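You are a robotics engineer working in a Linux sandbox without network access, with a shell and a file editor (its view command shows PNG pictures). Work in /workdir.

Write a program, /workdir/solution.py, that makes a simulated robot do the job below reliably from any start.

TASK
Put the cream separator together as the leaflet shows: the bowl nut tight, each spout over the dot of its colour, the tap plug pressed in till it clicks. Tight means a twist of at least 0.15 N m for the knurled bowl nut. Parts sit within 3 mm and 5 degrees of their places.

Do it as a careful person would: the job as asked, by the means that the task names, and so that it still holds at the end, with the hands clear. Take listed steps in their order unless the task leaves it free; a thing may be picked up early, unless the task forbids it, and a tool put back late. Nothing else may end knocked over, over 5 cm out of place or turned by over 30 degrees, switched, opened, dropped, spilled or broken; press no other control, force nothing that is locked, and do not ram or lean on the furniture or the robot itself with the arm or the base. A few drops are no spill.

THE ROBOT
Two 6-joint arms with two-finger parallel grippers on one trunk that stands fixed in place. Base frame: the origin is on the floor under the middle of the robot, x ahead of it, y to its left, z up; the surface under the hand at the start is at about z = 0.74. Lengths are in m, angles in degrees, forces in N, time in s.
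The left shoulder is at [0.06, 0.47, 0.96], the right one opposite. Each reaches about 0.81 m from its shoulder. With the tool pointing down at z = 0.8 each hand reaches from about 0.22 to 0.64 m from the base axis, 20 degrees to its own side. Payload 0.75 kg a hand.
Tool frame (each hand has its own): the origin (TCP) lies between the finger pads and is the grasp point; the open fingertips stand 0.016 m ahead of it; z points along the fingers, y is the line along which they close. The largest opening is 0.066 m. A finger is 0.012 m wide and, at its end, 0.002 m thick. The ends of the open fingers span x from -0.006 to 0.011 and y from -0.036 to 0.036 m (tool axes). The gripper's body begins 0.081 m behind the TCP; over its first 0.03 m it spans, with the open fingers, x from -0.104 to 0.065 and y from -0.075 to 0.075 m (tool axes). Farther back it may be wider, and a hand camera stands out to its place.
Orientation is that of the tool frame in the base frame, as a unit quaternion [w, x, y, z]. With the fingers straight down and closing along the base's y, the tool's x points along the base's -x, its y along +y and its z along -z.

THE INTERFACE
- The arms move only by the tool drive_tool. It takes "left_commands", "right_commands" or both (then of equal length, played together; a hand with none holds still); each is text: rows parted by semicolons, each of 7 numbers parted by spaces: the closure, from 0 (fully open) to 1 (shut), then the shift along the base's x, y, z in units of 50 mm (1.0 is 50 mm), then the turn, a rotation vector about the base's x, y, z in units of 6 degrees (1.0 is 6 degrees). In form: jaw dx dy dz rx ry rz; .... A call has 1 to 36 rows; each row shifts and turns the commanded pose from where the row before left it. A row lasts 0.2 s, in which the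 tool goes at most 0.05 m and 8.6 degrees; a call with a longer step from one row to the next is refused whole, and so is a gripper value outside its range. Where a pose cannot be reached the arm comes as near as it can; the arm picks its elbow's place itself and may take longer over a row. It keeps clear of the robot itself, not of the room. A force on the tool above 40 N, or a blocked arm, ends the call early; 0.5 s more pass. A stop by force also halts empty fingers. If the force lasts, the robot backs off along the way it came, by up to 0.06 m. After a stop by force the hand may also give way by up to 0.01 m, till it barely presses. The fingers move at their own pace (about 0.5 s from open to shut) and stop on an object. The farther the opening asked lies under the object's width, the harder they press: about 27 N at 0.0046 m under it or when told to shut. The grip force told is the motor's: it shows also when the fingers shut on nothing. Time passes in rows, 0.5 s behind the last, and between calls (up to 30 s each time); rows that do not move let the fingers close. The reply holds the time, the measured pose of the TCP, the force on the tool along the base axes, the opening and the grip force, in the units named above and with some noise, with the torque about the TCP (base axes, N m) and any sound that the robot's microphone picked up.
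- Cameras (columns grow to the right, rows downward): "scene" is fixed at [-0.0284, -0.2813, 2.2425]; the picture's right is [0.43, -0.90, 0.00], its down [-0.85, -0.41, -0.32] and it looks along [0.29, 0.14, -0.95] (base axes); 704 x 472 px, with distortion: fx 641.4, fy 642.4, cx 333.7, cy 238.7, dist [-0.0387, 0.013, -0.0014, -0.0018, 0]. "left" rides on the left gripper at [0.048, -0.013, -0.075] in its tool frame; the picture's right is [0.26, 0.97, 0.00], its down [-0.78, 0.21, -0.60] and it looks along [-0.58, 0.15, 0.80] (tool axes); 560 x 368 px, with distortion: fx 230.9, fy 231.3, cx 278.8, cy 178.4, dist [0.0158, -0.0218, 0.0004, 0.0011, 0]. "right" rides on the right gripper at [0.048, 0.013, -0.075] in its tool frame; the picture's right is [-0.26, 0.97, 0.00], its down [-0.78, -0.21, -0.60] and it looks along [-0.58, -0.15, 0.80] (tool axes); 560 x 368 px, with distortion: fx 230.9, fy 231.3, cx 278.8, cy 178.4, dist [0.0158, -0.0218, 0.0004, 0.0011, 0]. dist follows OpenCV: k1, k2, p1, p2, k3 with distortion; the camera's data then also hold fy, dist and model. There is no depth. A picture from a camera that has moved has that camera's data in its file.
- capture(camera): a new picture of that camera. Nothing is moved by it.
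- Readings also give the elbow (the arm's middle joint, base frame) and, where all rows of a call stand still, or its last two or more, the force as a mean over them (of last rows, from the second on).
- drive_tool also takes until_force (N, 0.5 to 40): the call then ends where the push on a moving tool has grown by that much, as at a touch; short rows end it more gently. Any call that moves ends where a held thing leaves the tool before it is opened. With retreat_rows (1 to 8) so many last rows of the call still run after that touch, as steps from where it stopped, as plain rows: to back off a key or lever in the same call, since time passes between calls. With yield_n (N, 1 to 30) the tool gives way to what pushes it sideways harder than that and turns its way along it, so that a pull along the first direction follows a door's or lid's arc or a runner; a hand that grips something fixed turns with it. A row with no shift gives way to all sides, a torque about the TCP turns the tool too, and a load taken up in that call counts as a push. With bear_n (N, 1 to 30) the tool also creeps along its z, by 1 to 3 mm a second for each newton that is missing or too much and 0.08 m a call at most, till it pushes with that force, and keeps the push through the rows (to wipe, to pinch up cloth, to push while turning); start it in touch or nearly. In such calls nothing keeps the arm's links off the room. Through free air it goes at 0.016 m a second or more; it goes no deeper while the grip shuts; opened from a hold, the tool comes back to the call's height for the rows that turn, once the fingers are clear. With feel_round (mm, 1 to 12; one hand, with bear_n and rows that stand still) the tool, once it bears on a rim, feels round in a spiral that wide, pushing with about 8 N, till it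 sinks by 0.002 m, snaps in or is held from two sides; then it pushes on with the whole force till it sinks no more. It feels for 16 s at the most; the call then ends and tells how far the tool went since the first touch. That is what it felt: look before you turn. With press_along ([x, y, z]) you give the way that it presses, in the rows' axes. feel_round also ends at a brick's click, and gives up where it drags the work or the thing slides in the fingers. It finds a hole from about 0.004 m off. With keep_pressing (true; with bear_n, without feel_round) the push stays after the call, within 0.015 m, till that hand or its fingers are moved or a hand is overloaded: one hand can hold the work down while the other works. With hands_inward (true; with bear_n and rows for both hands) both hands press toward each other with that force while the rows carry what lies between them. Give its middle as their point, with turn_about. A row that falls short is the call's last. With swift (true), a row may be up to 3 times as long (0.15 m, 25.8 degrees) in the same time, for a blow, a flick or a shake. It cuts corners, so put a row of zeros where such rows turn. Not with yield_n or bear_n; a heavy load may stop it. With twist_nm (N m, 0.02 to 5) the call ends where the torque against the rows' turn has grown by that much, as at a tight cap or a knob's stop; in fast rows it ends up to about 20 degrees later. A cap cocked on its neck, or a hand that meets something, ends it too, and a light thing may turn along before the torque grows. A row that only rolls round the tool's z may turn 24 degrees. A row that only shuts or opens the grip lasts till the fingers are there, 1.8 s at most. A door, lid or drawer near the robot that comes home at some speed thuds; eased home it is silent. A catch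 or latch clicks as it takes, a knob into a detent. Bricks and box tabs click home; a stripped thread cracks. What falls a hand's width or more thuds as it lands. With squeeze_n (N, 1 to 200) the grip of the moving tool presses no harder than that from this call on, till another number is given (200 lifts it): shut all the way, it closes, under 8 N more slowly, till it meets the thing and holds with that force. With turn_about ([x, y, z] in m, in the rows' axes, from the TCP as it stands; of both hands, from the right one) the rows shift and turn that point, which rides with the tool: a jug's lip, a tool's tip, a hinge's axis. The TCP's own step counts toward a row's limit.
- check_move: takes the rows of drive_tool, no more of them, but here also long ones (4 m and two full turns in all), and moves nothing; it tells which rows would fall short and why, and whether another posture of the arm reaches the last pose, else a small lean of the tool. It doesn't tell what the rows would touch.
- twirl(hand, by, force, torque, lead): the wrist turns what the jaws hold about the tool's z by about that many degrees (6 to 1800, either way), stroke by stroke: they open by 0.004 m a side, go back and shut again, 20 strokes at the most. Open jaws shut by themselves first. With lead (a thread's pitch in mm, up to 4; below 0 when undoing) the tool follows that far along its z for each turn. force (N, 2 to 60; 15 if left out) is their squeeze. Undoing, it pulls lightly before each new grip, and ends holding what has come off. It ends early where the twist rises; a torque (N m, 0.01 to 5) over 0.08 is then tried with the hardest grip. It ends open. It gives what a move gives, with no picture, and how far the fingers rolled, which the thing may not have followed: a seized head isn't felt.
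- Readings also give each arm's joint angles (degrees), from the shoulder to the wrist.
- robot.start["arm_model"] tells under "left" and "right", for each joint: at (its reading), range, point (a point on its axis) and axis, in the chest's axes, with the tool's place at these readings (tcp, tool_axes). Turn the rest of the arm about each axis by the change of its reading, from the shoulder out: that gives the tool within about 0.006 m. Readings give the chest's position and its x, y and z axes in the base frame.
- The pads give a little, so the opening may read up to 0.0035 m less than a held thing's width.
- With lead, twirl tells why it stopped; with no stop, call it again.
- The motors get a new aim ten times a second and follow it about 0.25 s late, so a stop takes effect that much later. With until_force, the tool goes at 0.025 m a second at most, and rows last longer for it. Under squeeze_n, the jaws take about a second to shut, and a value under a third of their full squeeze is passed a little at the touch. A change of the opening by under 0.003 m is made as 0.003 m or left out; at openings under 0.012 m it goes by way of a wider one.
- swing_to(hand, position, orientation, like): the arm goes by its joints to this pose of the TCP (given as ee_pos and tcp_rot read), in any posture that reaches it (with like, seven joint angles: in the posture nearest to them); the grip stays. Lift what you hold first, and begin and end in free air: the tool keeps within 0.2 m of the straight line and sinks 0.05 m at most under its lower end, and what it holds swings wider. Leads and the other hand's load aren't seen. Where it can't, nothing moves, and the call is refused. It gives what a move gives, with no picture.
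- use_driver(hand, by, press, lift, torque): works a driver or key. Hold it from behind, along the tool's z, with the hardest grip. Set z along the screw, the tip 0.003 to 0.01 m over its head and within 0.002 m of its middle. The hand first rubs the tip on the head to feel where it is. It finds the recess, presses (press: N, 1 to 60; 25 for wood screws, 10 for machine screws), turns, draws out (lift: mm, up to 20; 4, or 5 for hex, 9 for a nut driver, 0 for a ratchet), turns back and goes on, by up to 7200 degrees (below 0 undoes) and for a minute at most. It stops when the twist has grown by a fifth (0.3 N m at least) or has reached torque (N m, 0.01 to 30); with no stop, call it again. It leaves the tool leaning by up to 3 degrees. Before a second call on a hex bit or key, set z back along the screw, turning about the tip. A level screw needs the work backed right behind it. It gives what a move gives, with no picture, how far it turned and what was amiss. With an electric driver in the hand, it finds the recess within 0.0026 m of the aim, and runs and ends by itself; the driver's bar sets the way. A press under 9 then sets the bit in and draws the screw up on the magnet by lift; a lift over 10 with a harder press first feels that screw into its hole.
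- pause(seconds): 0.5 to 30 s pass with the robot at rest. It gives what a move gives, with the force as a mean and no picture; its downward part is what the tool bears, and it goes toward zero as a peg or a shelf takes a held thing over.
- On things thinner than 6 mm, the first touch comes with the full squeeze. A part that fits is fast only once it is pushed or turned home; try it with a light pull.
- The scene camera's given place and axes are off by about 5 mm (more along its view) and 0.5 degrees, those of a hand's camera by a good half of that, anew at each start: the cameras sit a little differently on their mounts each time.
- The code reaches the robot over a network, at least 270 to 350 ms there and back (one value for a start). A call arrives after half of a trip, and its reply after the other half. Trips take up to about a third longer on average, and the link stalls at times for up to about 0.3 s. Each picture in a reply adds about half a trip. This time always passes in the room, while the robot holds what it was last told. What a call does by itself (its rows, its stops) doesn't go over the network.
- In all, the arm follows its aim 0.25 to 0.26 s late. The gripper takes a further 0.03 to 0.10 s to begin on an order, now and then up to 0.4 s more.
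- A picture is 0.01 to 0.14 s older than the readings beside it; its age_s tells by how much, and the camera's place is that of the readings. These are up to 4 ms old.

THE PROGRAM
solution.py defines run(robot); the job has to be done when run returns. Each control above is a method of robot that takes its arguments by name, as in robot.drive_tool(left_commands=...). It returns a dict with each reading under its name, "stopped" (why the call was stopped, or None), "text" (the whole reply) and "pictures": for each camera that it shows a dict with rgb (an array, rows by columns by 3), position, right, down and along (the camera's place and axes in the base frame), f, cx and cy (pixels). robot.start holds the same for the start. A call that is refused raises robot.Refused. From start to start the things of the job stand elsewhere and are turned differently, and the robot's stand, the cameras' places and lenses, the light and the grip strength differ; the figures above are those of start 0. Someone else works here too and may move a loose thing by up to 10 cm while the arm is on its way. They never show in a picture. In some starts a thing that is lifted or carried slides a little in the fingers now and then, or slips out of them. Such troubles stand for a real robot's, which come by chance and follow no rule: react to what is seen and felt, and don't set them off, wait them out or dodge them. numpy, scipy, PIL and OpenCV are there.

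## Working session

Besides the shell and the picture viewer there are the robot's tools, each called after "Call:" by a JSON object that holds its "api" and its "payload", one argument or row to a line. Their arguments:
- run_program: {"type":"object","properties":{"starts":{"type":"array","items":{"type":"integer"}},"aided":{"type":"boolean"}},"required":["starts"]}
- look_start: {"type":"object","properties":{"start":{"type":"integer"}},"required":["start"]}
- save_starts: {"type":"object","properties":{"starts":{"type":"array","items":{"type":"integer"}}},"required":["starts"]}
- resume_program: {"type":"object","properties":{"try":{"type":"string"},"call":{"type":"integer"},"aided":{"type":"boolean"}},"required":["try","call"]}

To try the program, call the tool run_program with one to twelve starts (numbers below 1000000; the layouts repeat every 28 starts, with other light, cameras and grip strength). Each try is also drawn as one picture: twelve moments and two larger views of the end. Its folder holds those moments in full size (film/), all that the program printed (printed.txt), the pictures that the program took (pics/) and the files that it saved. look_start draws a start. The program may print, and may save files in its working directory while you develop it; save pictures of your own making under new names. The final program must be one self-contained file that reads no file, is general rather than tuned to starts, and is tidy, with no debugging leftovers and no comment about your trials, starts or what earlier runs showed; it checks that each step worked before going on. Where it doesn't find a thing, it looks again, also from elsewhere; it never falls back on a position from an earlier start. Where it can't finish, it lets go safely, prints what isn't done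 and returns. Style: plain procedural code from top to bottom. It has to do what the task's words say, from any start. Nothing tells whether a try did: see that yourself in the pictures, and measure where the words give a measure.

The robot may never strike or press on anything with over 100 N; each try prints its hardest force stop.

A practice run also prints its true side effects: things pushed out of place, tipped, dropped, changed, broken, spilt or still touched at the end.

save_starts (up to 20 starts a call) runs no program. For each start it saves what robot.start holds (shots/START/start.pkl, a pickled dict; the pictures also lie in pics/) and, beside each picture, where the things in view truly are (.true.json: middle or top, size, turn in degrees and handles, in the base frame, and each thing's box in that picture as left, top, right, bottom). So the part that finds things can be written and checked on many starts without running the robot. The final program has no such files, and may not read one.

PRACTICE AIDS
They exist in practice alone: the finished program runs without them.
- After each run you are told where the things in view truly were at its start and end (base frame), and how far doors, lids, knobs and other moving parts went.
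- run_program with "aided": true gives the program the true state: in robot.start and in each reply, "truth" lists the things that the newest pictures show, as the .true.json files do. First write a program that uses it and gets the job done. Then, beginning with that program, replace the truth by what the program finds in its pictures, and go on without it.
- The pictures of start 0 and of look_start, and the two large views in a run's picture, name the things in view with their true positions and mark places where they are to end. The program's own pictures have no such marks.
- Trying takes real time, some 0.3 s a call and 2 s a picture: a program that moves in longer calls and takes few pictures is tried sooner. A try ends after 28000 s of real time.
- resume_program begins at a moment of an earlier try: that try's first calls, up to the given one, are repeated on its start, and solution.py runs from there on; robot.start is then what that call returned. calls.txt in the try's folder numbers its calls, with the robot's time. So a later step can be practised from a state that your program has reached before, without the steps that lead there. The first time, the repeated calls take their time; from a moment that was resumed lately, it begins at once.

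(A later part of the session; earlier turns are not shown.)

```bash
cd /workdir && cat src/a_geometry.py src/b_arm.py src/c_shapes.py
```

```text
"""Puts the cream separator together with two soft arms, guided by their hand cameras."""
import collections
import itertools

import cv2
import numpy as np
from scipy.spatial.distance import cdist

MM, DEG = 0.001, np.pi / 180
TABLE = 0.74
UP = np.array([0.0, 0.0, 1.0])
STATE = {}
ARMS = {}
THINGS = {}

# ---------------------------------------------------------------- geometry

UPPER_ARM, FOREARM, WRIST, ELBOW_BEND = 0.3059, 0.300, 0.1997, 11.2 * DEG
SIDE = {'left': 1.0, 'right': -1.0}
JOINT_LOW = np.array([-170, -95, 24, -165, 12, -168]) * DEG
JOINT_HIGH = np.array([170, 66, 165, 165, 120, 168]) * DEG


def turn(vector):
    return cv2.Rodrigues(np.asarray(vector, float))[0]


def turn_vector(R):
    skew = np.array([R[2, 1] - R[1, 2], R[0, 2] - R[2, 0], R[1, 0] - R[0, 1]]) / 2
    size = np.linalg.norm(skew)
    return skew * np.arctan2(size, (np.trace(R) - 1) / 2) / max(size, 1e-12)


def about_y(angle):
    c, s = np.cos(angle), np.sin(angle)
    return np.array([[c, 0, s], [0, 1, 0], [-s, 0, c]])


def about_z(angle):
    c, s = np.cos(angle), np.sin(angle)
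    return np.array([[c, -s, 0], [s, c, 0], [0, 0, 1]])


def frame(position=(0, 0, 0), R=None):
    T = np.eye(4)
    T[:3, 3] = position
    if R is not None:
        T[:3, :3] = R
    return T


def invert(T):
    return frame(-T[:3, :3].T @ T[:3, 3], T[:3, :3].T)


def carry(T, points):
    return np.asarray(points) @ T[:3, :3].T + T[:3, 3]


def shifted(T, shift):
    return frame(T[:3, 3] + shift, T[:3, :3])


def nudged(T, step):
    """T shifted by step[:3] and turned about its own origin by step[3:]."""
    return frame(T[:3, 3] + step[:3], turn(step[3:]) @ T[:3, :3])


def difference(A, B):
    """The step that nudges B into A."""
    return np.r_[A[:3, 3] - B[:3, 3], turn_vector(A[:3, :3] @ B[:3, :3].T)]


def cross_matrix(v):
    return np.array([[0, -v[2], v[1]], [v[2], 0, -v[0]], [-v[1], v[0], 0]])


def wrap(angle):
    return (angle + np.pi) % (2 * np.pi) - np.pi


def leaning(azimuth, tilt):
    """Tool axes with the fingers down and leaning toward the azimuth, the camera under them."""
    return about_z(azimuth) @ about_y(np.pi - tilt)


def shoulder(hand):
    return np.array([0.06, 0.47 * SIDE[hand], 0.96])


def linkage(hand, q):
    """The tool's pose at these joint angles, with each joint's axis and a point on it."""
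    waist = about_z(q[0])
    fore = waist @ about_y(q[1] + q[2])
    rolled = fore @ about_z(q[3])
    R = rolled @ about_y(q[4]) @ about_z(q[5])
    root = shoulder(hand)
    elbow = root + UPPER_ARM * (waist @ about_y(q[1] + ELBOW_BEND))[:, 2]
    wrist = elbow + FOREARM * fore[:, 2]
    axes = np.array([UP, waist[:, 1], waist[:, 1], fore[:, 2], rolled[:, 1], R[:, 2]])
    return frame(wrist + WRIST * R[:, 2], R), axes, np.array([root, root, elbow, wrist, wrist, wrist])


def forward(hand, q):
    return linkage(hand, q)[0]


def jacobian(hand, q, point):
    _, axes, pivots = linkage(hand, q)
    return np.hstack([np.cross(axes, point - pivots), axes]).T


def inverse(hand, T):
    """Joint angles for a tool pose, or None where it is out of reach."""
    wrist = T[:3, 3] - WRIST * T[:3, 2] - shoulder(hand)
    cosine = (wrist @ wrist - UPPER_ARM ** 2 - FOREARM ** 2) / (2 * UPPER_ARM * FOREARM)
    if abs(cosine) > 1:
        return None
    waist, bend = np.arctan2(wrist[1], wrist[0]), np.arccos(cosine)
    lean = np.arctan2(np.hypot(*wrist[:2]), wrist[2]) - np.arctan2(FOREARM * np.sin(bend), UPPER_ARM + FOREARM * cosine)
    M = (about_z(waist) @ about_y(lean + bend)).T @ T[:3, :3]
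    return np.array([waist, lean - ELBOW_BEND, bend + ELBOW_BEND, np.arctan2(M[1, 2], M[0, 2]),
                     np.arccos(np.clip(M[2, 2], -1, 1)), np.arctan2(M[2, 1], -M[2, 0])])


def gravity_levers(hand, q):
    """How hard the arm's weight turns each joint, about 1 at full stretch."""
    T, axes, pivots = linkage(hand, q)
    centres = np.array([pivots[2], pivots[3], carry(T, [-0.02, 0, -0.12])])
    weights = np.array([[0, 0, 0], [0.5, 0.5, 0.9], [0, 0.8, 1.6], [0, 0, 12], [0, 0, 12], [0, 0, 12]])
    arms = weights @ centres - weights.sum(1)[:, None] * pivots
    return (np.cross(arms, -UP) * axes).sum(1)


# ---------------------------------------------------------------- moving the arms

OPENING = 0.066
STICK = np.array([0.03, 0.10, 0.05, 0.08, 0.08, 0.15]) * DEG
STIFFNESS = np.array([100, 400, 430, 12, 57, 11.5])


def demand(condition, trouble):
    if not condition:
        raise RuntimeError(trouble)


def take_readings(reply):
    for hand, arm in ARMS.items():
        q = np.delete(reply[hand + '_joint angles'], 2) * DEG
        q[[0, 3, 5]] *= -SIDE[hand]
        tcp = forward(hand, q)[:3, 3]
        J = jacobian(hand, q, tcp)[:3]
        arm['q'] = q + J.T @ np.linalg.solve(J @ J.T + 0.03 * np.eye(3), reply[hand + '_ee_pos'] - tcp)
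        arm['width'] = reply[hand + '_gripper_width']
        arm['squeeze'] = reply[hand + '_grip_force']
    STATE['heard'] += reply.get('heard') or ''
    STATE['reply'] = reply  #dbg
    record('reply', {k: v for k, v in reply.items() if k not in ('pictures', 'truth', 'arm_model')}, {h: (a['q'], a.get('aim'), a.get('way')) for h, a in ARMS.items()})  #dbg
    return reply


def lead(hand, q, way):
    """How far each motor's aim lies from its joint while that moves this way, by sag and friction."""
    load = gravity_levers(hand, q)
    friction = np.array([0.14, 0.40 + 0.95 * abs(load[1]), 0.42, 0.14, 0.22, 0.14])
    return (way * friction - load * [0, 1.6, 0.45, 0.3, 0.35, 0]) * DEG


def send(hand, aims, **options):
    """Plays motor aims, one row each; a step too long for a row is split."""
    arm, rows = ARMS[hand], []
    last = forward(hand, arm['aim'])
    for aim in aims:
        pose = forward(hand, aim)
        step = difference(pose, last)
        count = int(max(np.linalg.norm(step[:3]) / 0.049, np.linalg.norm(step[3:]) / (8.5 * DEG))) + 1
        row = np.r_[arm['jaw'], step[:3] / 0.05 / count, step[3:] / (6 * DEG) / count]
        rows += [' '.join('%.5f' % value for value in row)] * count
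        last, arm['aim'] = pose, aim
    for first in range(0, len(rows), 36):
        reply = take_readings(STATE['robot'].drive_tool(**{hand + '_commands': '; '.join(rows[first:first + 36])}, **options))
        if reply['stopped']:
            break
    return reply


def follow(hand, path, rest=1, free=True, **options):
    """Leads the joints along a path. A move in free air also shows where the aim has drifted to."""
    arm = ARMS[hand]
    held, aim, way, aims = arm['q'], arm['aim'], arm['way'], []
    moved, trust = np.zeros(6, bool), min(0.3 + np.abs(path[-1] - held).max() / (40 * DEG), 0.7)
    for q in path:
        moving = np.abs(q - held) > STICK
        new_way = np.where(moving, np.sign(q - held), way)
        ahead = lead(hand, q, new_way)
        if not aims and new_way[1] != way[1]:
            aims.append(np.where(moving, held + ahead, aim))
        held, aim, way = np.where(moving, q, held), np.where(moving, q + ahead, aim), new_way
        moved |= moving
        aims.append(aim)
    arm['way'] = way
    reply = send(hand, aims + [aim] * rest, **options)
    if reply['stopped']:
        arm['way'] = np.zeros(6)
        arm['aim'] = arm['q'] + lead(hand, arm['q'], arm['way'])
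    elif free:
        arm['aim'] = arm['aim'] + trust * moved * (arm['q'] - held)
    return reply


# ---------------------------------------------------------------- the parts

def body(outline, place=None, edges=True):
    """A solid of revolution: (radius, height) corners in mm, up the outside and down the inside."""
    return {'outline': np.reshape(outline, (-1, 2)) * MM, 'place': frame() if place is None else place, 'edges': edges}


def cup(height, inside):
    """A cup that stands with its foot lip in the chamfered rim of the one below."""
    return body([45, 0, 45, 7.8, 52, 7.8, 52, height, 47.3, height, 45.8, height - 1.5] + inside)


def pipe(height):
    return body([7, 56, 7, 117.5, 4.8, 117.5], frame(height * MM * UP, about_y(100.4 * DEG)))


DOTS = {'blue spout': np.array([-44, 62.5, 7.4]) * MM, 'yellow spout': np.array([-44, -62.5, 7.4]) * MM}
SHAPES = {
    'stand': [body([50.3, 7, 35.2, 20.3, 35.2, 61.3, 52, 75, 52, 96.8, 47.3, 96.8, 45.8, 95.3, 45.8, 75.7, 12.1, 75.7, 12.1, 88, 5, 88, 5, 111, 0, 111]),
              body([9.3, 0, 0, 0], frame(DOTS['blue spout'])), body([9.3, 0, 0, 0], frame(DOTS['yellow spout'])),
              body([36, 0, 36, 140, 0, 140], frame([0.1, 0, 0]), edges=False)],
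    'base': [body([35.2, 0, 35.2, 4.8, 28.1, 4.8, 28.1, 8.8, 13, 8.8, 13, 30.2, 8, 30.2, 8, 73, 4.6, 74.6, 4.6, 87, 0, 87])],
    'ring': [body([29.8, 0, 35, 0, 35, 4.8, 29.8, 4.8, 29.8, 0])],
    'disc': [body([29.7, 0, 29.7, 2.6, 13, 24.6, 8.45, 24.6])],
    'top disc': [body([29.7, 0, 29.7, 2.6, 11.7, 24, 11.7, 34.7, 8.4, 34.7])],
    'hood': [body([35.1, 0, 35.1, 28, 16, 54.1, 16, 66, 8.2, 66])],
    'nut': [body([14.55, 0, 14.55, 13, 5, 13])],
    'blue spout': [cup(58, [45.8, 39, 42, 39, 42, 45, 38.9, 45, 38.9, 36, 45.8, 36, 45.8, 8, 42.5, 8, 42.5, 0, 45, 0]), pipe(55.6)],
    'yellow spout': [cup(42, [45.8, 15, 25, 15, 25, 21, 21.8, 21, 21.8, 12, 42.5, 12, 42.5, 0, 45, 0]), pipe(31.6)],
    'chamber': [cup(46, [45.8, 11, 30, 11, 30, 17, 27.8, 17, 27.8, 11, 3.5, 11])],
    'float': [body([25, 0, 25, 10, 23, 12, 7, 12, 7, 24, 5, 26, 0, 26])],
    'tank': [body([45, 0, 45, 8, 52, 8, 80, 50, 80, 80, 76.3, 80, 76.3, 50.2, 47.9, 11.1, 10, 11.1, 10, 26, 5.8, 26])],
    'holder': [body([24, 0, 24, 4.6, 12, 4.6, 12, 20, 4.4, 20])],
    'plug': [body([0, 0, 4.4, 0, 4.4, 14, 7.6, 14, 7.6, 18.2, 5.05, 18.2, 5.05, 63.7, 11.7, 63.7, 11.7, 82, 0, 82])],
}

# The outline of a finger as its camera sees it, and two hulls round it: x, distance from the pad, z.
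FINGER_EDGE = np.array([[-19.16, 5.12, -35.02], [-1.15, 0.15, 15.09], [8.54, 0.63, 16.58], [16.7, 19.3, -24.86]]) * MM
FINGER_HULLS = [np.array([[-1.2, 0.1, 15.1], [8.5, 0.6, 16.6], [-30, 8.1, -65], [20.8, 28.6, -45.6], [-30, 33, -65]]) * MM,
                np.array([[16, 23, -36], [23, 32, -39], [35, 5, -59], [32, 18, -78], [-19, 31, -70], [-30, 8.1, -65]]) * MM]
```

Call:
{"api": "run_program", "payload": {
  "starts": [0,2,5,7,8,13,15,17,18,23,24,27],
  "aided": true
}}

```text
start 0: the program ran to its end; ended at 498 s after 226 calls; force stops 0; side effects: none; picture: runs/018_start0/film.png
truly, at the start (base frame, m): bowl base middle [0.517, 0.075, 0.783], turned -105.0 degrees; sealing ring middle [0.278, 0.307, 0.76], turned -91.0 degrees; cone disc middle [0.276, 0.217, 0.772], turned -91.0 degrees; cone disc middle [0.273, 0.127, 0.772], turned -91.0 degrees; cone disc middle [0.271, 0.037, 0.772], turned -91.0 degrees; cone disc middle [0.368, 0.305, 0.772], turned -91.0 degrees; cone disc middle [0.366, 0.215, 0.772], turned -91.0 degrees; cone disc middle [0.363, 0.125, 0.772], turned -91.0 degrees; brass top disc middle [0.361, 0.035, 0.777], turned -91.0 degrees; bowl hood middle [0.523, 0.25, 0.773], turned -43.0 degrees; skim milk spout middle [0.311, -0.238, 0.769], turned 91.0 degrees; cream spout middle [0.275, -0.442, 0.761], turned -58.0 degrees; float chamber middle [0.469, -0.316, 0.763], turned -115.0 degrees; milk float middle [0.295, 0.411, 0.753], turned 21.0 degrees; milk tank middle [0.479, -0.492, 0.78], turned -174.0 degrees; knurled bowl nut middle [0.579, 0.353, 0.746], turned 136.0 degrees
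truly, at the end (base frame, m): bowl base middle [0.517, 0.075, 0.783], turned -105.0 degrees; sealing ring middle [0.278, 0.307, 0.76], turned -91.0 degrees; cone disc middle [0.276, 0.217, 0.772], turned -91.0 degrees; cone disc middle [0.273, 0.127, 0.772], turned -91.0 degrees; cone disc middle [0.271, 0.037, 0.772], turned -91.0 degrees; cone disc middle [0.368, 0.305, 0.772], turned -91.0 degrees; cone disc middle [0.366, 0.215, 0.772], turned -91.0 degrees; cone disc middle [0.363, 0.125, 0.772], turned -91.0 degrees; brass top disc middle [0.361, 0.035, 0.777], turned -91.0 degrees; bowl hood middle [0.523, 0.25, 0.773], turned -43.0 degrees; skim milk spout middle [0.384, -0.075, 0.858], turned 130.0 degrees; cream spout middle [0.389, -0.126, 0.9], turned -122.0 degrees; float chamber middle [0.407, -0.099, 0.936], turned -37.0 degrees; milk float middle [0.408, -0.099, 0.937], turned -141.0 degrees; milk tank middle [0.479, -0.492, 0.78], turned -174.0 degrees; knurled bowl nut middle [0.579, 0.353, 0.746], turned 136.0 degrees
blue spout it is no longer where it was
float it does not sit right
float it does not sit right
float it does not sit right

start 2: the program ran to its end; ended at 116 s after 46 calls; force stops 0; side effects: sep skim is still touched; picture: runs/018_start2/film.png
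truly, at the start (base frame, m): bowl base middle [0.6, 0.119, 0.783], turned -73.0 degrees; sealing ring middle [0.286, 0.348, 0.76], turned -83.0 degrees; cone disc middle [0.298, 0.259, 0.772], turned -83.0 degrees; cone disc middle [0.309, 0.17, 0.772], turned -83.0 degrees; cone disc middle [0.32, 0.08, 0.772], turned -83.0 degrees; cone disc middle [0.376, 0.359, 0.772], turned -83.0 degrees; cone disc middle [0.387, 0.27, 0.772], turned -83.0 degrees; cone disc middle [0.398, 0.181, 0.772], turned -83.0 degrees; brass top disc middle [0.41, 0.092, 0.777], turned -83.0 degrees; bowl hood middle [0.553, 0.427, 0.773], turned -7.0 degrees; skim milk spout middle [0.353, -0.213, 0.769], turned -18.0 degrees; cream spout middle [0.289, -0.394, 0.761], turned -91.0 degrees; float chamber middle [0.692, -0.189, 0.763], turned 146.0 degrees; milk float middle [0.407, 0.471, 0.753], turned -121.0 degrees; milk tank middle [0.557, -0.503, 0.78], turned 143.0 degrees; knurled bowl nut middle [0.582, 0.221, 0.746], turned 167.0 degrees
truly, at the end (base frame, m): bowl base middle [0.6, 0.119, 0.783], turned -73.0 degrees; sealing ring middle [0.286, 0.348, 0.76], turned -83.0 degrees; cone disc middle [0.298, 0.259, 0.772], turned -83.0 degrees; cone disc middle [0.309, 0.17, 0.772], turned -83.0 degrees; cone disc middle [0.32, 0.08, 0.772], turned -83.0 degrees; cone disc middle [0.376, 0.359, 0.772], turned -83.0 degrees; cone disc middle [0.387, 0.27, 0.772], turned -83.0 degrees; cone disc middle [0.398, 0.181, 0.772], turned -83.0 degrees; brass top disc middle [0.41, 0.092, 0.777], turned -83.0 degrees; bowl hood middle [0.553, 0.427, 0.773], turned -7.0 degrees; skim milk spout middle [0.437, -0.013, 0.889], turned 130.0 degrees; cream spout middle [0.289,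 -0.394, 0.761], turned -91.0 degrees; float chamber middle [0.692, -0.189, 0.763], turned 146.0 degrees; milk float middle [0.407, 0.471, 0.753], turned -121.0 degrees; milk tank middle [0.557, -0.503, 0.78], turned 143.0 degrees; knurled bowl nut middle [0.582, 0.221, 0.746], turned 167.0 degrees
blue spout it does not show in the hand

start 5: the program ran to its end; ended at 126 s after 46 calls; force stops 0; side effects: none; picture: runs/018_start5/film.png
truly, at the start (base frame, m): bowl base middle [0.517, 0.238, 0.783], turned 151.0 degrees; sealing ring middle [0.302, 0.293, 0.76], turned -86.0 degrees; cone disc middle [0.308, 0.204, 0.772], turned -86.0 degrees; cone disc middle [0.313, 0.114, 0.772], turned -86.0 degrees; cone disc middle [0.319, 0.024, 0.772], turned -86.0 degrees; cone disc middle [0.392, 0.299, 0.772], turned -86.0 degrees; cone disc middle [0.397, 0.209, 0.772], turned -86.0 degrees; cone disc middle [0.403, 0.119, 0.772], turned -86.0 degrees; brass top disc middle [0.408, 0.03, 0.777], turned -86.0 degrees; bowl hood middle [0.547, 0.05, 0.773], turned 37.0 degrees; skim milk spout middle [0.438, -0.289, 0.769], turned -3.0 degrees; cream spout middle [0.361, -0.505, 0.761], turned -73.0 degrees; float chamber middle [0.619, -0.368, 0.763], turned -74.0 degrees; milk float middle [0.613, 0.154, 0.753], turned 99.0 degrees; milk tank middle [0.564, -0.621, 0.78], turned -55.0 degrees; knurled bowl nut middle [0.529, 0.354, 0.746], turned 111.0 degrees
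truly, at the end (base frame, m): bowl base middle [0.517, 0.238, 0.783], turned 151.0 degrees; sealing ring middle [0.302, 0.293, 0.76], turned -86.0 degrees; cone disc middle [0.308, 0.204, 0.772], turned -86.0 degrees; cone disc middle [0.313, 0.114, 0.772], turned -86.0 degrees; cone disc middle [0.319, 0.024, 0.772], turned -86.0 degrees; cone disc middle [0.392, 0.299, 0.772], turned -86.0 degrees; cone disc middle [0.397, 0.209, 0.772], turned -86.0 degrees; cone disc middle [0.403, 0.119, 0.772], turned -86.0 degrees; brass top disc middle [0.408, 0.03, 0.777], turned -86.0 degrees; bowl hood middle [0.547, 0.05, 0.773], turned 37.0 degrees; skim milk spout middle [0.438, -0.289, 0.769], turned -3.0 degrees; cream spout middle [0.361, -0.505, 0.761], turned -73.0 degrees; float chamber middle [0.619, -0.368, 0.763], turned -74.0 degrees; milk float middle [0.613, 0.154, 0.753], turned 99.0 degrees; milk tank middle [0.564, -0.621, 0.78], turned -55.0 degrees; knurled bowl nut middle [0.529, 0.354, 0.746], turned 111.0 degrees
Traceback (most recent call last):
  File "solution.py", line 1795, in run
    survey()
    ~~~~~~^^
  File "solution.py", line 1337, in survey
    demand(search(name, views), 'the %s is nowhere to be seen' % name)
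    ~~~~~~^^^^^^^^^^^^^^^^^^^^^^^^^^^^^^^^^^^^^^^^^^^^^^^^^^^^^^^^^^^^
  File "solution.py", line 172, in demand
    raise RuntimeError(trouble)
RuntimeError: the plug is nowhere to be seen

start 7: the program ran to its end; ended at 159 s after 67 calls; force stops 0; side effects: none; picture: runs/018_start7/film.png
truly, at the start (base frame, m): bowl base middle [0.483, 0.094, 0.783], turned 170.0 degrees; sealing ring middle [0.253, 0.41, 0.76], turned -93.0 degrees; cone disc middle [0.249, 0.32, 0.772], turned -93.0 degrees; cone disc middle [0.244, 0.23, 0.772], turned -93.0 degrees; cone disc middle [0.239, 0.141, 0.772], turned -93.0 degrees; cone disc middle [0.343, 0.406, 0.772], turned -93.0 degrees; cone disc middle [0.338, 0.316, 0.772], turned -93.0 degrees; cone disc middle [0.334, 0.226, 0.772], turned -93.0 degrees; brass top disc middle [0.329, 0.136, 0.777], turned -93.0 degrees; bowl hood middle [0.511, 0.223, 0.773], turned -104.0 degrees; skim milk spout middle [0.281, -0.218, 0.769], turned -15.0 degrees; cream spout middle [0.274, -0.434, 0.761], turned 164.0 degrees; float chamber middle [0.483, -0.252, 0.763], turned -158.0 degrees; milk float middle [0.494, 0.319, 0.753], turned 73.0 degrees; milk tank middle [0.497, -0.469, 0.78], turned -15.0 degrees; knurled bowl nut middle [0.428, 0.361, 0.746], turned -104.0 degrees
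truly, at the end (base frame, m): bowl base middle [0.483, 0.094, 0.783], turned 170.0 degrees; sealing ring middle [0.253, 0.41, 0.76], turned -93.0 degrees; cone disc middle [0.249, 0.32, 0.772], turned -93.0 degrees; cone disc middle [0.244, 0.23, 0.772], turned -93.0 degrees; cone disc middle [0.239, 0.141, 0.772], turned -93.0 degrees; cone disc middle [0.343, 0.406, 0.772], turned -93.0 degrees; cone disc middle [0.338, 0.316, 0.772], turned -93.0 degrees; cone disc middle [0.334, 0.226, 0.772], turned -93.0 degrees; brass top disc middle [0.329, 0.136, 0.777], turned -93.0 degrees; bowl hood middle [0.511, 0.223, 0.773], turned -104.0 degrees; skim milk spout middle [0.336, -0.024, 0.858], turned 125.0 degrees; cream spout middle [0.274, -0.434, 0.761], turned 164.0 degrees; float chamber middle [0.483, -0.252, 0.763], turned -158.0 degrees; milk tank middle [0.497, -0.469, 0.78], turned -15.0 degrees; knurled bowl nut middle [0.428, 0.361, 0.746], turned -104.0 degrees; tap plug middle [0.561, 0.012, 0.75], turned -114.0 degrees
blue spout it is no longer where it was
yellow spout there is no place to watch from
yellow spout there is no place to watch from
yellow spout there is no place to watch from

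start 8: the program ran to its end; ended at 121 s after 46 calls; force stops 0; side effects: none; picture: runs/018_start8/film.png
truly, at the start (base frame, m): bowl base middle [0.576, -0.005, 0.783], turned -179.0 degrees; sealing ring middle [0.308, 0.291, 0.76], turned -80.0 degrees; cone disc middle [0.324, 0.203, 0.772], turned -80.0 degrees; cone disc middle [0.34, 0.114, 0.772], turned -80.0 degrees; cone disc middle [0.356, 0.026, 0.772], turned -80.0 degrees; cone disc middle [0.396, 0.307, 0.772], turned -80.0 degrees; cone disc middle [0.412, 0.219, 0.772], turned -80.0 degrees; cone disc middle [0.428, 0.13, 0.772], turned -80.0 degrees; brass top disc middle [0.445, 0.042, 0.777], turned -80.0 degrees; bowl hood middle [0.583, 0.142, 0.773], turned -86.0 degrees; skim milk spout middle [0.381, -0.318, 0.769], turned -15.0 degrees; cream spout middle [0.336, -0.524, 0.761], turned -79.0 degrees; float chamber middle [0.615, -0.344, 0.763], turned -171.0 degrees; milk float middle [0.605, 0.305, 0.753], turned -16.0 degrees; milk tank middle [0.565, -0.61, 0.78], turned 130.0 degrees; knurled bowl nut middle [0.613, 0.374, 0.746], turned -127.0 degrees
truly, at the end (base frame, m): bowl base middle [0.576, -0.005, 0.783], turned -179.0 degrees; sealing ring middle [0.308, 0.291, 0.76], turned -80.0 degrees; cone disc middle [0.324, 0.203, 0.772], turned -80.0 degrees; cone disc middle [0.34, 0.114, 0.772], turned -80.0 degrees; cone disc middle [0.356, 0.026, 0.772], turned -80.0 degrees; cone disc middle [0.396, 0.307, 0.772], turned -80.0 degrees; cone disc middle [0.412, 0.219, 0.772], turned -80.0 degrees; cone disc middle [0.428, 0.13, 0.772], turned -80.0 degrees; brass top disc middle [0.445, 0.042, 0.777], turned -80.0 degrees; bowl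 hood middle [0.583, 0.142, 0.773], turned -86.0 degrees; skim milk spout middle [0.381, -0.318, 0.769], turned -15.0 degrees; cream spout middle [0.336, -0.524, 0.761], turned -79.0 degrees; float chamber middle [0.615, -0.344, 0.763], turned -171.0 degrees; milk float middle [0.605, 0.305, 0.753], turned -16.0 degrees; milk tank middle [0.565, -0.61, 0.78], turned 130.0 degrees; knurled bowl nut middle [0.613, 0.374, 0.746], turned -127.0 degrees
truly, parts that move: separator crank turns from 0 (shut) to 360 (open) degrees: 0 at the start, 0 to 0 on the way, 0 at the end
Traceback (most recent call last):
  File "solution.py", line 1795, in run
    survey()
    ~~~~~~^^
  File "solution.py", line 1337, in survey
    demand(search(name, views), 'the %s is nowhere to be seen' % name)
    ~~~~~~^^^^^^^^^^^^^^^^^^^^^^^^^^^^^^^^^^^^^^^^^^^^^^^^^^^^^^^^^^^^
  File "solution.py", line 172, in demand
    raise RuntimeError(trouble)
RuntimeError: the chamber is nowhere to be seen

start 13: the program ran to its end; ended at 108 s after 44 calls; force stops 0; side effects: sep skim is still touched; picture: runs/018_start13/film.png
truly, at the start (base frame, m): bowl base middle [0.508, 0.099, 0.783], turned -139.0 degrees; sealing ring middle [0.268, 0.35, 0.76], turned -85.0 degrees; cone disc middle [0.276, 0.26, 0.772], turned -85.0 degrees; cone disc middle [0.284, 0.17, 0.772], turned -85.0 degrees; cone disc middle [0.291, 0.081, 0.772], turned -85.0 degrees; cone disc middle [0.358, 0.357, 0.772], turned -85.0 degrees; cone disc middle [0.366, 0.268, 0.772], turned -85.0 degrees; cone disc middle [0.373, 0.178, 0.772], turned -85.0 degrees; brass top disc middle [0.381, 0.088, 0.777], turned -85.0 degrees; bowl hood middle [0.556, 0.228, 0.773], turned 53.0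 degrees; skim milk spout middle [0.372, -0.215, 0.769], turned 178.0 degrees; cream spout middle [0.345, -0.432, 0.761], turned 154.0 degrees; float chamber middle [0.641, -0.198, 0.763], turned -164.0 degrees; milk float middle [0.553, 0.329, 0.753], turned 125.0 degrees; milk tank middle [0.546, -0.407, 0.78], turned 5.0 degrees; knurled bowl nut middle [0.482, 0.37, 0.746], turned -52.0 degrees
truly, at the end (base frame, m): bowl base middle [0.508, 0.099, 0.783], turned -139.0 degrees; sealing ring middle [0.268, 0.35, 0.76], turned -85.0 degrees; cone disc middle [0.276, 0.26, 0.772], turned -85.0 degrees; cone disc middle [0.284, 0.17, 0.772], turned -85.0 degrees; cone disc middle [0.291, 0.081, 0.772], turned -85.0 degrees; cone disc middle [0.358, 0.357, 0.772], turned -85.0 degrees; cone disc middle [0.366, 0.268, 0.772], turned -85.0 degrees; cone disc middle [0.373, 0.178, 0.772], turned -85.0 degrees; brass top disc middle [0.381, 0.088, 0.777], turned -85.0 degrees; bowl hood middle [0.556, 0.228, 0.773], turned 53.0 degrees; skim milk spout middle [0.386, -0.021, 0.896], turned 128.0 degrees; cream spout middle [0.345, -0.432, 0.761], turned 154.0 degrees; float chamber middle [0.641, -0.198, 0.763], turned -164.0 degrees; milk tank middle [0.546, -0.407, 0.78], turned 5.0 degrees; knurled bowl nut middle [0.482, 0.37, 0.746], turned -52.0 degrees; tap plug middle [0.643, -0.06, 0.75], turned -52.0 degrees
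blue spout it does not show in the hand

start 15: the program ran to its end; ended at 358 s after 179 calls; force stops 0; side effects: none; picture: runs/018_start15/film.png
truly, at the start (base frame, m): bowl base middle [0.481, 0.046, 0.783], turned -74.0 degrees; sealing ring middle [0.233, 0.32, 0.76], turned -87.0 degrees; cone disc middle [0.238, 0.231, 0.772], turned -87.0 degrees; cone disc middle [0.243, 0.141, 0.772], turned -87.0 degrees; cone disc middle [0.248, 0.051, 0.772], turned -87.0 degrees; cone disc middle [0.323, 0.325, 0.772], turned -87.0 degrees; cone disc middle [0.328, 0.235, 0.772], turned -87.0 degrees; cone disc middle [0.333, 0.146, 0.772], turned -87.0 degrees; brass top disc middle [0.338, 0.056, 0.777], turned -87.0 degrees; bowl hood middle [0.5, 0.159, 0.773], turned -123.0 degrees; skim milk spout middle [0.281, -0.268, 0.769], turned -15.0 degrees; cream spout middle [0.244, -0.449, 0.761], turned -86.0 degrees; float chamber middle [0.519, -0.292, 0.763], turned -112.0 degrees; milk float middle [0.449, 0.315, 0.753], turned -32.0 degrees; milk tank middle [0.443, -0.482, 0.78], turned -179.0 degrees; knurled bowl nut middle [0.454, 0.246, 0.746], turned 62.0 degrees
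truly, at the end (base frame, m): bowl base middle [0.481, 0.046, 0.783], turned -74.0 degrees; sealing ring middle [0.233, 0.32, 0.76], turned -87.0 degrees; cone disc middle [0.238, 0.231, 0.772], turned -87.0 degrees; cone disc middle [0.243, 0.141, 0.772], turned -87.0 degrees; cone disc middle [0.248, 0.051, 0.772], turned -87.0 degrees; cone disc middle [0.323, 0.325, 0.772], turned -87.0 degrees; cone disc middle [0.328, 0.235, 0.772], turned -87.0 degrees; cone disc middle [0.333, 0.146, 0.772], turned -87.0 degrees; brass top disc middle [0.338, 0.056, 0.777], turned -87.0 degrees; bowl hood middle [0.5, 0.159, 0.773], turned -123.0 degrees; skim milk spout middle [0.336, -0.074, 0.858], turned 125.0 degrees; cream spout middle [0.336, -0.126, 0.9], turned -126.0 degrees; float chamber middle [0.355, -0.1, 0.936], turned -52.0 degrees; milk float middle [0.356, -0.1, 0.937], turned -136.0 degrees; milk tank middle [0.443, -0.482, 0.78], turned -179.0 degrees; knurled bowl nut middle [0.454, 0.246, 0.746], turned 62.0 degrees
float it does not sit right
float it does not sit right
float it does not sit right

start 17: the program ran to its end; ended at 113 s after 44 calls; force stops 0; side effects: sep skim is still touched; picture: runs/018_start17/film.png
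truly, at the start (base frame, m): bowl base middle [0.571, -0.02, 0.783], turned 93.0 degrees; sealing ring middle [0.315, 0.281, 0.76], turned -92.0 degrees; cone disc middle [0.311, 0.191, 0.772], turned -92.0 degrees; cone disc middle [0.308, 0.101, 0.772], turned -92.0 degrees; cone disc middle [0.304, 0.011, 0.772], turned -92.0 degrees; cone disc middle [0.405, 0.277, 0.772], turned -92.0 degrees; cone disc middle [0.401, 0.187, 0.772], turned -92.0 degrees; cone disc middle [0.398, 0.097, 0.772], turned -92.0 degrees; brass top disc middle [0.394, 0.007, 0.777], turned -92.0 degrees; bowl hood middle [0.567, 0.103, 0.773], turned -38.0 degrees; skim milk spout middle [0.354, -0.319, 0.769], turned -14.0 degrees; cream spout middle [0.365, -0.498, 0.761], turned -112.0 degrees; float chamber middle [0.546, -0.342, 0.763], turned 0.0 degrees; milk float middle [0.53, 0.397, 0.753], turned 74.0 degrees; milk tank middle [0.566, -0.593, 0.78], turned 168.0 degrees; knurled bowl nut middle [0.488, 0.312, 0.746], turned 50.0 degrees
truly, at the end (base frame, m): bowl base middle [0.571, -0.02, 0.783], turned 93.0 degrees; sealing ring middle [0.315, 0.281, 0.76], turned -92.0 degrees; cone disc middle [0.311, 0.191, 0.772], turned -92.0 degrees; cone disc middle [0.308, 0.101, 0.772], turned -92.0 degrees; cone disc middle [0.304, 0.011, 0.772], turned -92.0 degrees; cone disc middle [0.405, 0.277, 0.772], turned -92.0 degrees; cone disc middle [0.401, 0.187, 0.772], turned -92.0 degrees; cone disc middle [0.398, 0.097, 0.772], turned -92.0 degrees; brass top disc middle [0.394, 0.007, 0.777], turned -92.0 degrees; bowl hood middle [0.567, 0.103, 0.773], turned -38.0 degrees; skim milk spout middle [0.435, -0.118, 0.883], turned 127.0 degrees; cream spout middle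 [0.365, -0.498, 0.761], turned -112.0 degrees; float chamber middle [0.546, -0.342, 0.763], turned 0.0 degrees; milk float middle [0.53, 0.397, 0.753], turned 74.0 degrees; milk tank middle [0.566, -0.593, 0.78], turned 168.0 degrees; knurled bowl nut middle [0.488, 0.312, 0.746], turned 50.0 degrees
blue spout it does not show in the hand

start 18: the program ran to its end; ended at 506 s after 262 calls; force stops 0; side effects: none; picture: runs/018_start18/film.png
truly, at the start (base frame, m): bowl base middle [0.492, 0.259, 0.783], turned -98.0 degrees; sealing ring middle [0.305, 0.52, 0.76], turned -90.0 degrees; cone disc middle [0.305, 0.43, 0.772], turned -90.0 degrees; cone disc middle [0.305, 0.34, 0.772], turned -90.0 degrees; cone disc middle [0.305, 0.25, 0.772], turned -90.0 degrees; cone disc middle [0.395, 0.52, 0.772], turned -90.0 degrees; cone disc middle [0.395, 0.43, 0.772], turned -90.0 degrees; cone disc middle [0.395, 0.34, 0.772], turned -90.0 degrees; brass top disc middle [0.395, 0.25, 0.777], turned -90.0 degrees; bowl hood middle [0.489, 0.377, 0.773], turned 3.0 degrees; skim milk spout middle [0.303, -0.097, 0.769], turned -7.0 degrees; cream spout middle [0.326, -0.323, 0.761], turned -92.0 degrees; float chamber middle [0.565, -0.088, 0.763], turned -99.0 degrees; milk float middle [0.438, 0.616, 0.753], turned -168.0 degrees; milk tank middle [0.538, -0.281, 0.78], turned -119.0 degrees; knurled bowl nut middle [0.601, 0.215, 0.746], turned -93.0 degrees
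truly, at the end (base frame, m): bowl base middle [0.492, 0.259, 0.783], turned -98.0 degrees; sealing ring middle [0.305, 0.52, 0.76], turned -90.0 degrees; cone disc middle [0.305, 0.43, 0.772], turned -90.0 degrees; cone disc middle [0.305, 0.34, 0.772], turned -90.0 degrees; cone disc middle [0.305, 0.25, 0.772], turned -90.0 degrees; cone disc middle [0.395, 0.52, 0.772], turned -90.0 degrees; cone disc middle [0.395, 0.43, 0.772], turned -90.0 degrees; cone disc middle [0.395, 0.34, 0.772], turned -90.0 degrees; brass top disc middle [0.395, 0.25, 0.777], turned -90.0 degrees; bowl hood middle [0.489, 0.377, 0.773], turned 3.0 degrees; skim milk spout middle [0.388, 0.126, 0.858], turned 123.0 degrees; cream spout middle [0.386, 0.073, 0.9], turned -128.0 degrees; float chamber middle [0.406, 0.097, 0.936], turned -34.0 degrees; milk tank middle [0.406, 0.097, 0.991], turned 8.0 degrees; knurled bowl nut middle [0.601, 0.215, 0.746], turned -93.0 degrees; tap plug middle [0.285, 0.142, 0.75], turned 33.0 degrees
float it does not sit right
tank no hand reaches the pipe of the yellow spout
tank no hand reaches the pipe of the yellow spout
tank no hand reaches the pipe of the yellow spout

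start 23: the program ran to its end; ended at 128 s after 51 calls; force stops 0; side effects: sep skim is still touched; picture: runs/018_start23/film.png
truly, at the start (base frame, m): bowl base middle [0.596, 0.058, 0.783], turned 10.0 degrees; sealing ring middle [0.359, 0.338, 0.76], turned -92.0 degrees; cone disc middle [0.355, 0.248, 0.772], turned -92.0 degrees; cone disc middle [0.352, 0.158, 0.772], turned -92.0 degrees; cone disc middle [0.348, 0.068, 0.772], turned -92.0 degrees; cone disc middle [0.449, 0.334, 0.772], turned -92.0 degrees; cone disc middle [0.445, 0.244, 0.772], turned -92.0 degrees; cone disc middle [0.441, 0.154, 0.772], turned -92.0 degrees; brass top disc middle [0.438, 0.064, 0.777], turned -92.0 degrees; bowl hood middle [0.549, 0.18, 0.773], turned -82.0 degrees; skim milk spout middle [0.431, -0.268, 0.769], turned -15.0 degrees; cream spout middle [0.416, -0.448, 0.761], turned -98.0 degrees; float chamber middle [0.679, -0.273, 0.763], turned 60.0 degrees; milk float middle [0.586, 0.405, 0.753], turned 27.0 degrees; milk tank middle [0.624, -0.488, 0.78], turned -28.0 degrees; knurled bowl nut middle [0.574, 0.276, 0.746], turned 41.0 degrees
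truly, at the end (base frame, m): bowl base middle [0.596, 0.058, 0.783], turned 10.0 degrees; sealing ring middle [0.359, 0.338, 0.76], turned -92.0 degrees; cone disc middle [0.355, 0.248, 0.772], turned -92.0 degrees; cone disc middle [0.348, 0.068, 0.772], turned -92.0 degrees; cone disc middle [0.449, 0.334, 0.772], turned -92.0 degrees; cone disc middle [0.445, 0.244, 0.772], turned -92.0 degrees; cone disc middle [0.441, 0.154, 0.772], turned -92.0 degrees; brass top disc middle [0.438, 0.064, 0.777], turned -92.0 degrees; bowl hood middle [0.549, 0.18, 0.773], turned -82.0 degrees; skim milk spout middle [0.489, -0.068, 0.886], turned 128.0 degrees; cream spout middle [0.416, -0.448, 0.761], turned -98.0 degrees; float chamber middle [0.679, -0.273, 0.763], turned 60.0 degrees; milk float middle [0.586, 0.405, 0.753], turned 27.0 degrees; milk tank middle [0.624, -0.488, 0.78], turned -28.0 degrees; knurled bowl nut middle [0.574, 0.276, 0.746], turned 41.0 degrees; tap plug middle [0.343, -0.02, 0.75], turned -80.0 degrees
blue spout it is no longer where it was
blue spout it does not show in the hand

start 24: the program ran to its end; ended at 316 s after 144 calls; force stops 0; side effects: sep float is still touched; picture: runs/018_start24/film.png
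truly, at the start (base frame, m): bowl base middle [0.507, -0.008, 0.783], turned -121.0 degrees; sealing ring middle [0.26, 0.273, 0.76], turned -91.0 degrees; cone disc middle [0.259, 0.183, 0.772], turned -91.0 degrees; cone disc middle [0.257, 0.093, 0.772], turned -91.0 degrees; cone disc middle [0.255, 0.003, 0.772], turned -91.0 degrees; cone disc middle [0.35, 0.271, 0.772], turned -91.0 degrees; cone disc middle [0.348, 0.181, 0.772], turned -91.0 degrees; cone disc middle [0.347, 0.091, 0.772], turned -91.0 degrees; brass top disc middle [0.345, 0.001, 0.777], turned -91.0 degrees; bowl hood middle [0.443, 0.099, 0.773], turned -92.0 degrees; skim milk spout middle [0.281, -0.318, 0.769], turned -15.0 degrees; cream spout middle [0.286, -0.534, 0.761], turned -107.0 degrees; float chamber middle [0.58, -0.284, 0.763], turned -65.0 degrees; milk float middle [0.531, 0.194, 0.753], turned -82.0 degrees; milk tank middle [0.499, -0.57, 0.78], turned -36.0 degrees; knurled bowl nut middle [0.457, 0.227, 0.746], turned -112.0 degrees
truly, at the end (base frame, m): bowl base middle [0.507, -0.008, 0.783], turned -121.0 degrees; sealing ring middle [0.26, 0.273, 0.76], turned -91.0 degrees; cone disc middle [0.259, 0.183, 0.772], turned -91.0 degrees; cone disc middle [0.257, 0.093, 0.772], turned -91.0 degrees; cone disc middle [0.255, 0.003, 0.772], turned -91.0 degrees; cone disc middle [0.35, 0.271, 0.772], turned -91.0 degrees; cone disc middle [0.348, 0.181, 0.772], turned -91.0 degrees; cone disc middle [0.347, 0.091, 0.772], turned -91.0 degrees; brass top disc middle [0.345, 0.001, 0.777], turned -91.0 degrees; bowl hood middle [0.443, 0.099, 0.773], turned -92.0 degrees; skim milk spout middle [0.331, -0.115, 0.869], turned 145.0 degrees; cream spout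 middle [0.345, -0.17, 0.902], turned -110.0 degrees; float chamber middle [0.354, -0.146, 0.943], turned -36.0 degrees; milk float middle [0.351, -0.144, 0.947], turned -152.0 degrees; milk tank middle [0.499, -0.57, 0.78], turned -36.0 degrees; knurled bowl nut middle [0.457, 0.227, 0.746], turned -112.0 degrees
float it does not show in the hand

start 27: the program ran to its end; ended at 170 s after 68 calls; force stops 0; side effects: none; picture: runs/018_start27/film.png
truly, at the start (base frame, m): bowl base middle [0.472, 0.028, 0.783], turned -88.0 degrees; sealing ring middle [0.227, 0.258, 0.76], turned -87.0 degrees; cone disc middle [0.233, 0.168, 0.772], turned -87.0 degrees; cone disc middle [0.238, 0.079, 0.772], turned -87.0 degrees; cone disc middle [0.244, -0.011, 0.772], turned -87.0 degrees; cone disc middle [0.317, 0.264, 0.772], turned -87.0 degrees; cone disc middle [0.323, 0.174, 0.772], turned -87.0 degrees; cone disc middle [0.328, 0.084, 0.772], turned -87.0 degrees; brass top disc middle [0.333, -0.006, 0.777], turned -87.0 degrees; bowl hood middle [0.446, 0.165, 0.773], turned 74.0 degrees; skim milk spout middle [0.362, -0.288, 0.769], turned -167.0 degrees; cream spout middle [0.262, -0.496, 0.761], turned 74.0 degrees; float chamber middle [0.548, -0.336, 0.763], turned -133.0 degrees; milk float middle [0.445, 0.358, 0.753], turned 75.0 degrees; milk tank middle [0.527, -0.538, 0.78], turned -108.0 degrees; knurled bowl nut middle [0.497, 0.259, 0.746], turned -17.0 degrees
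truly, at the end (base frame, m): bowl base middle [0.472, 0.028, 0.783], turned -88.0 degrees; sealing ring middle [0.227, 0.258, 0.76], turned -87.0 degrees; cone disc middle [0.233, 0.168, 0.772], turned -87.0 degrees; cone disc middle [0.238, 0.079, 0.772], turned -87.0 degrees; cone disc middle [0.244, -0.011, 0.772], turned -87.0 degrees; cone disc middle [0.317, 0.264, 0.772], turned -87.0 degrees; cone disc middle [0.323, 0.174, 0.772], turned -87.0 degrees; cone disc middle [0.328, 0.084, 0.772], turned -87.0 degrees; brass top disc middle [0.333, -0.006, 0.777], turned -87.0 degrees; bowl hood middle [0.446, 0.165, 0.773], turned 74.0 degrees; skim milk spout middle [0.425, -0.176, 0.858], turned -52.0 degrees; cream spout middle [0.262, -0.496, 0.761], turned 74.0 degrees; float chamber middle [0.548, -0.336, 0.763], turned -133.0 degrees; milk float middle [0.445, 0.358, 0.753], turned 75.0 degrees; milk tank middle [0.527, -0.538, 0.78], turned -108.0 degrees; knurled bowl nut middle [0.497, 0.259, 0.746], turned -17.0 degrees
777, in fit_part
    inspect(name, turn_spout(astray[0]))
                  ~~~~~~~~~~^^^^^^^^^^^
  File "solution.py", line 1687, in turn_spout
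    orbit(hand, axis, fork, turned, -np.sign(turned) * 1.6 * DEG, pace=2 * DEG)
    ~~~~~^^^^^^^^^^^^^^^^^^^^^^^^^^^^^^^^^^^^^^^^^^^^^^^^^^^^^^^^^^^^^^^^^^^^^^
  File "solution.py", line 1698, in orbit
    return follow(hand, [readings_for(hand, T) for T in poses], **options)
  File "solution.py", line 221, in follow
    moving = np.abs(q - held) > STICK
                    ~~^~~~~~
TypeError: unsupported operand type(s) for -: 'NoneType' and 'float'
```

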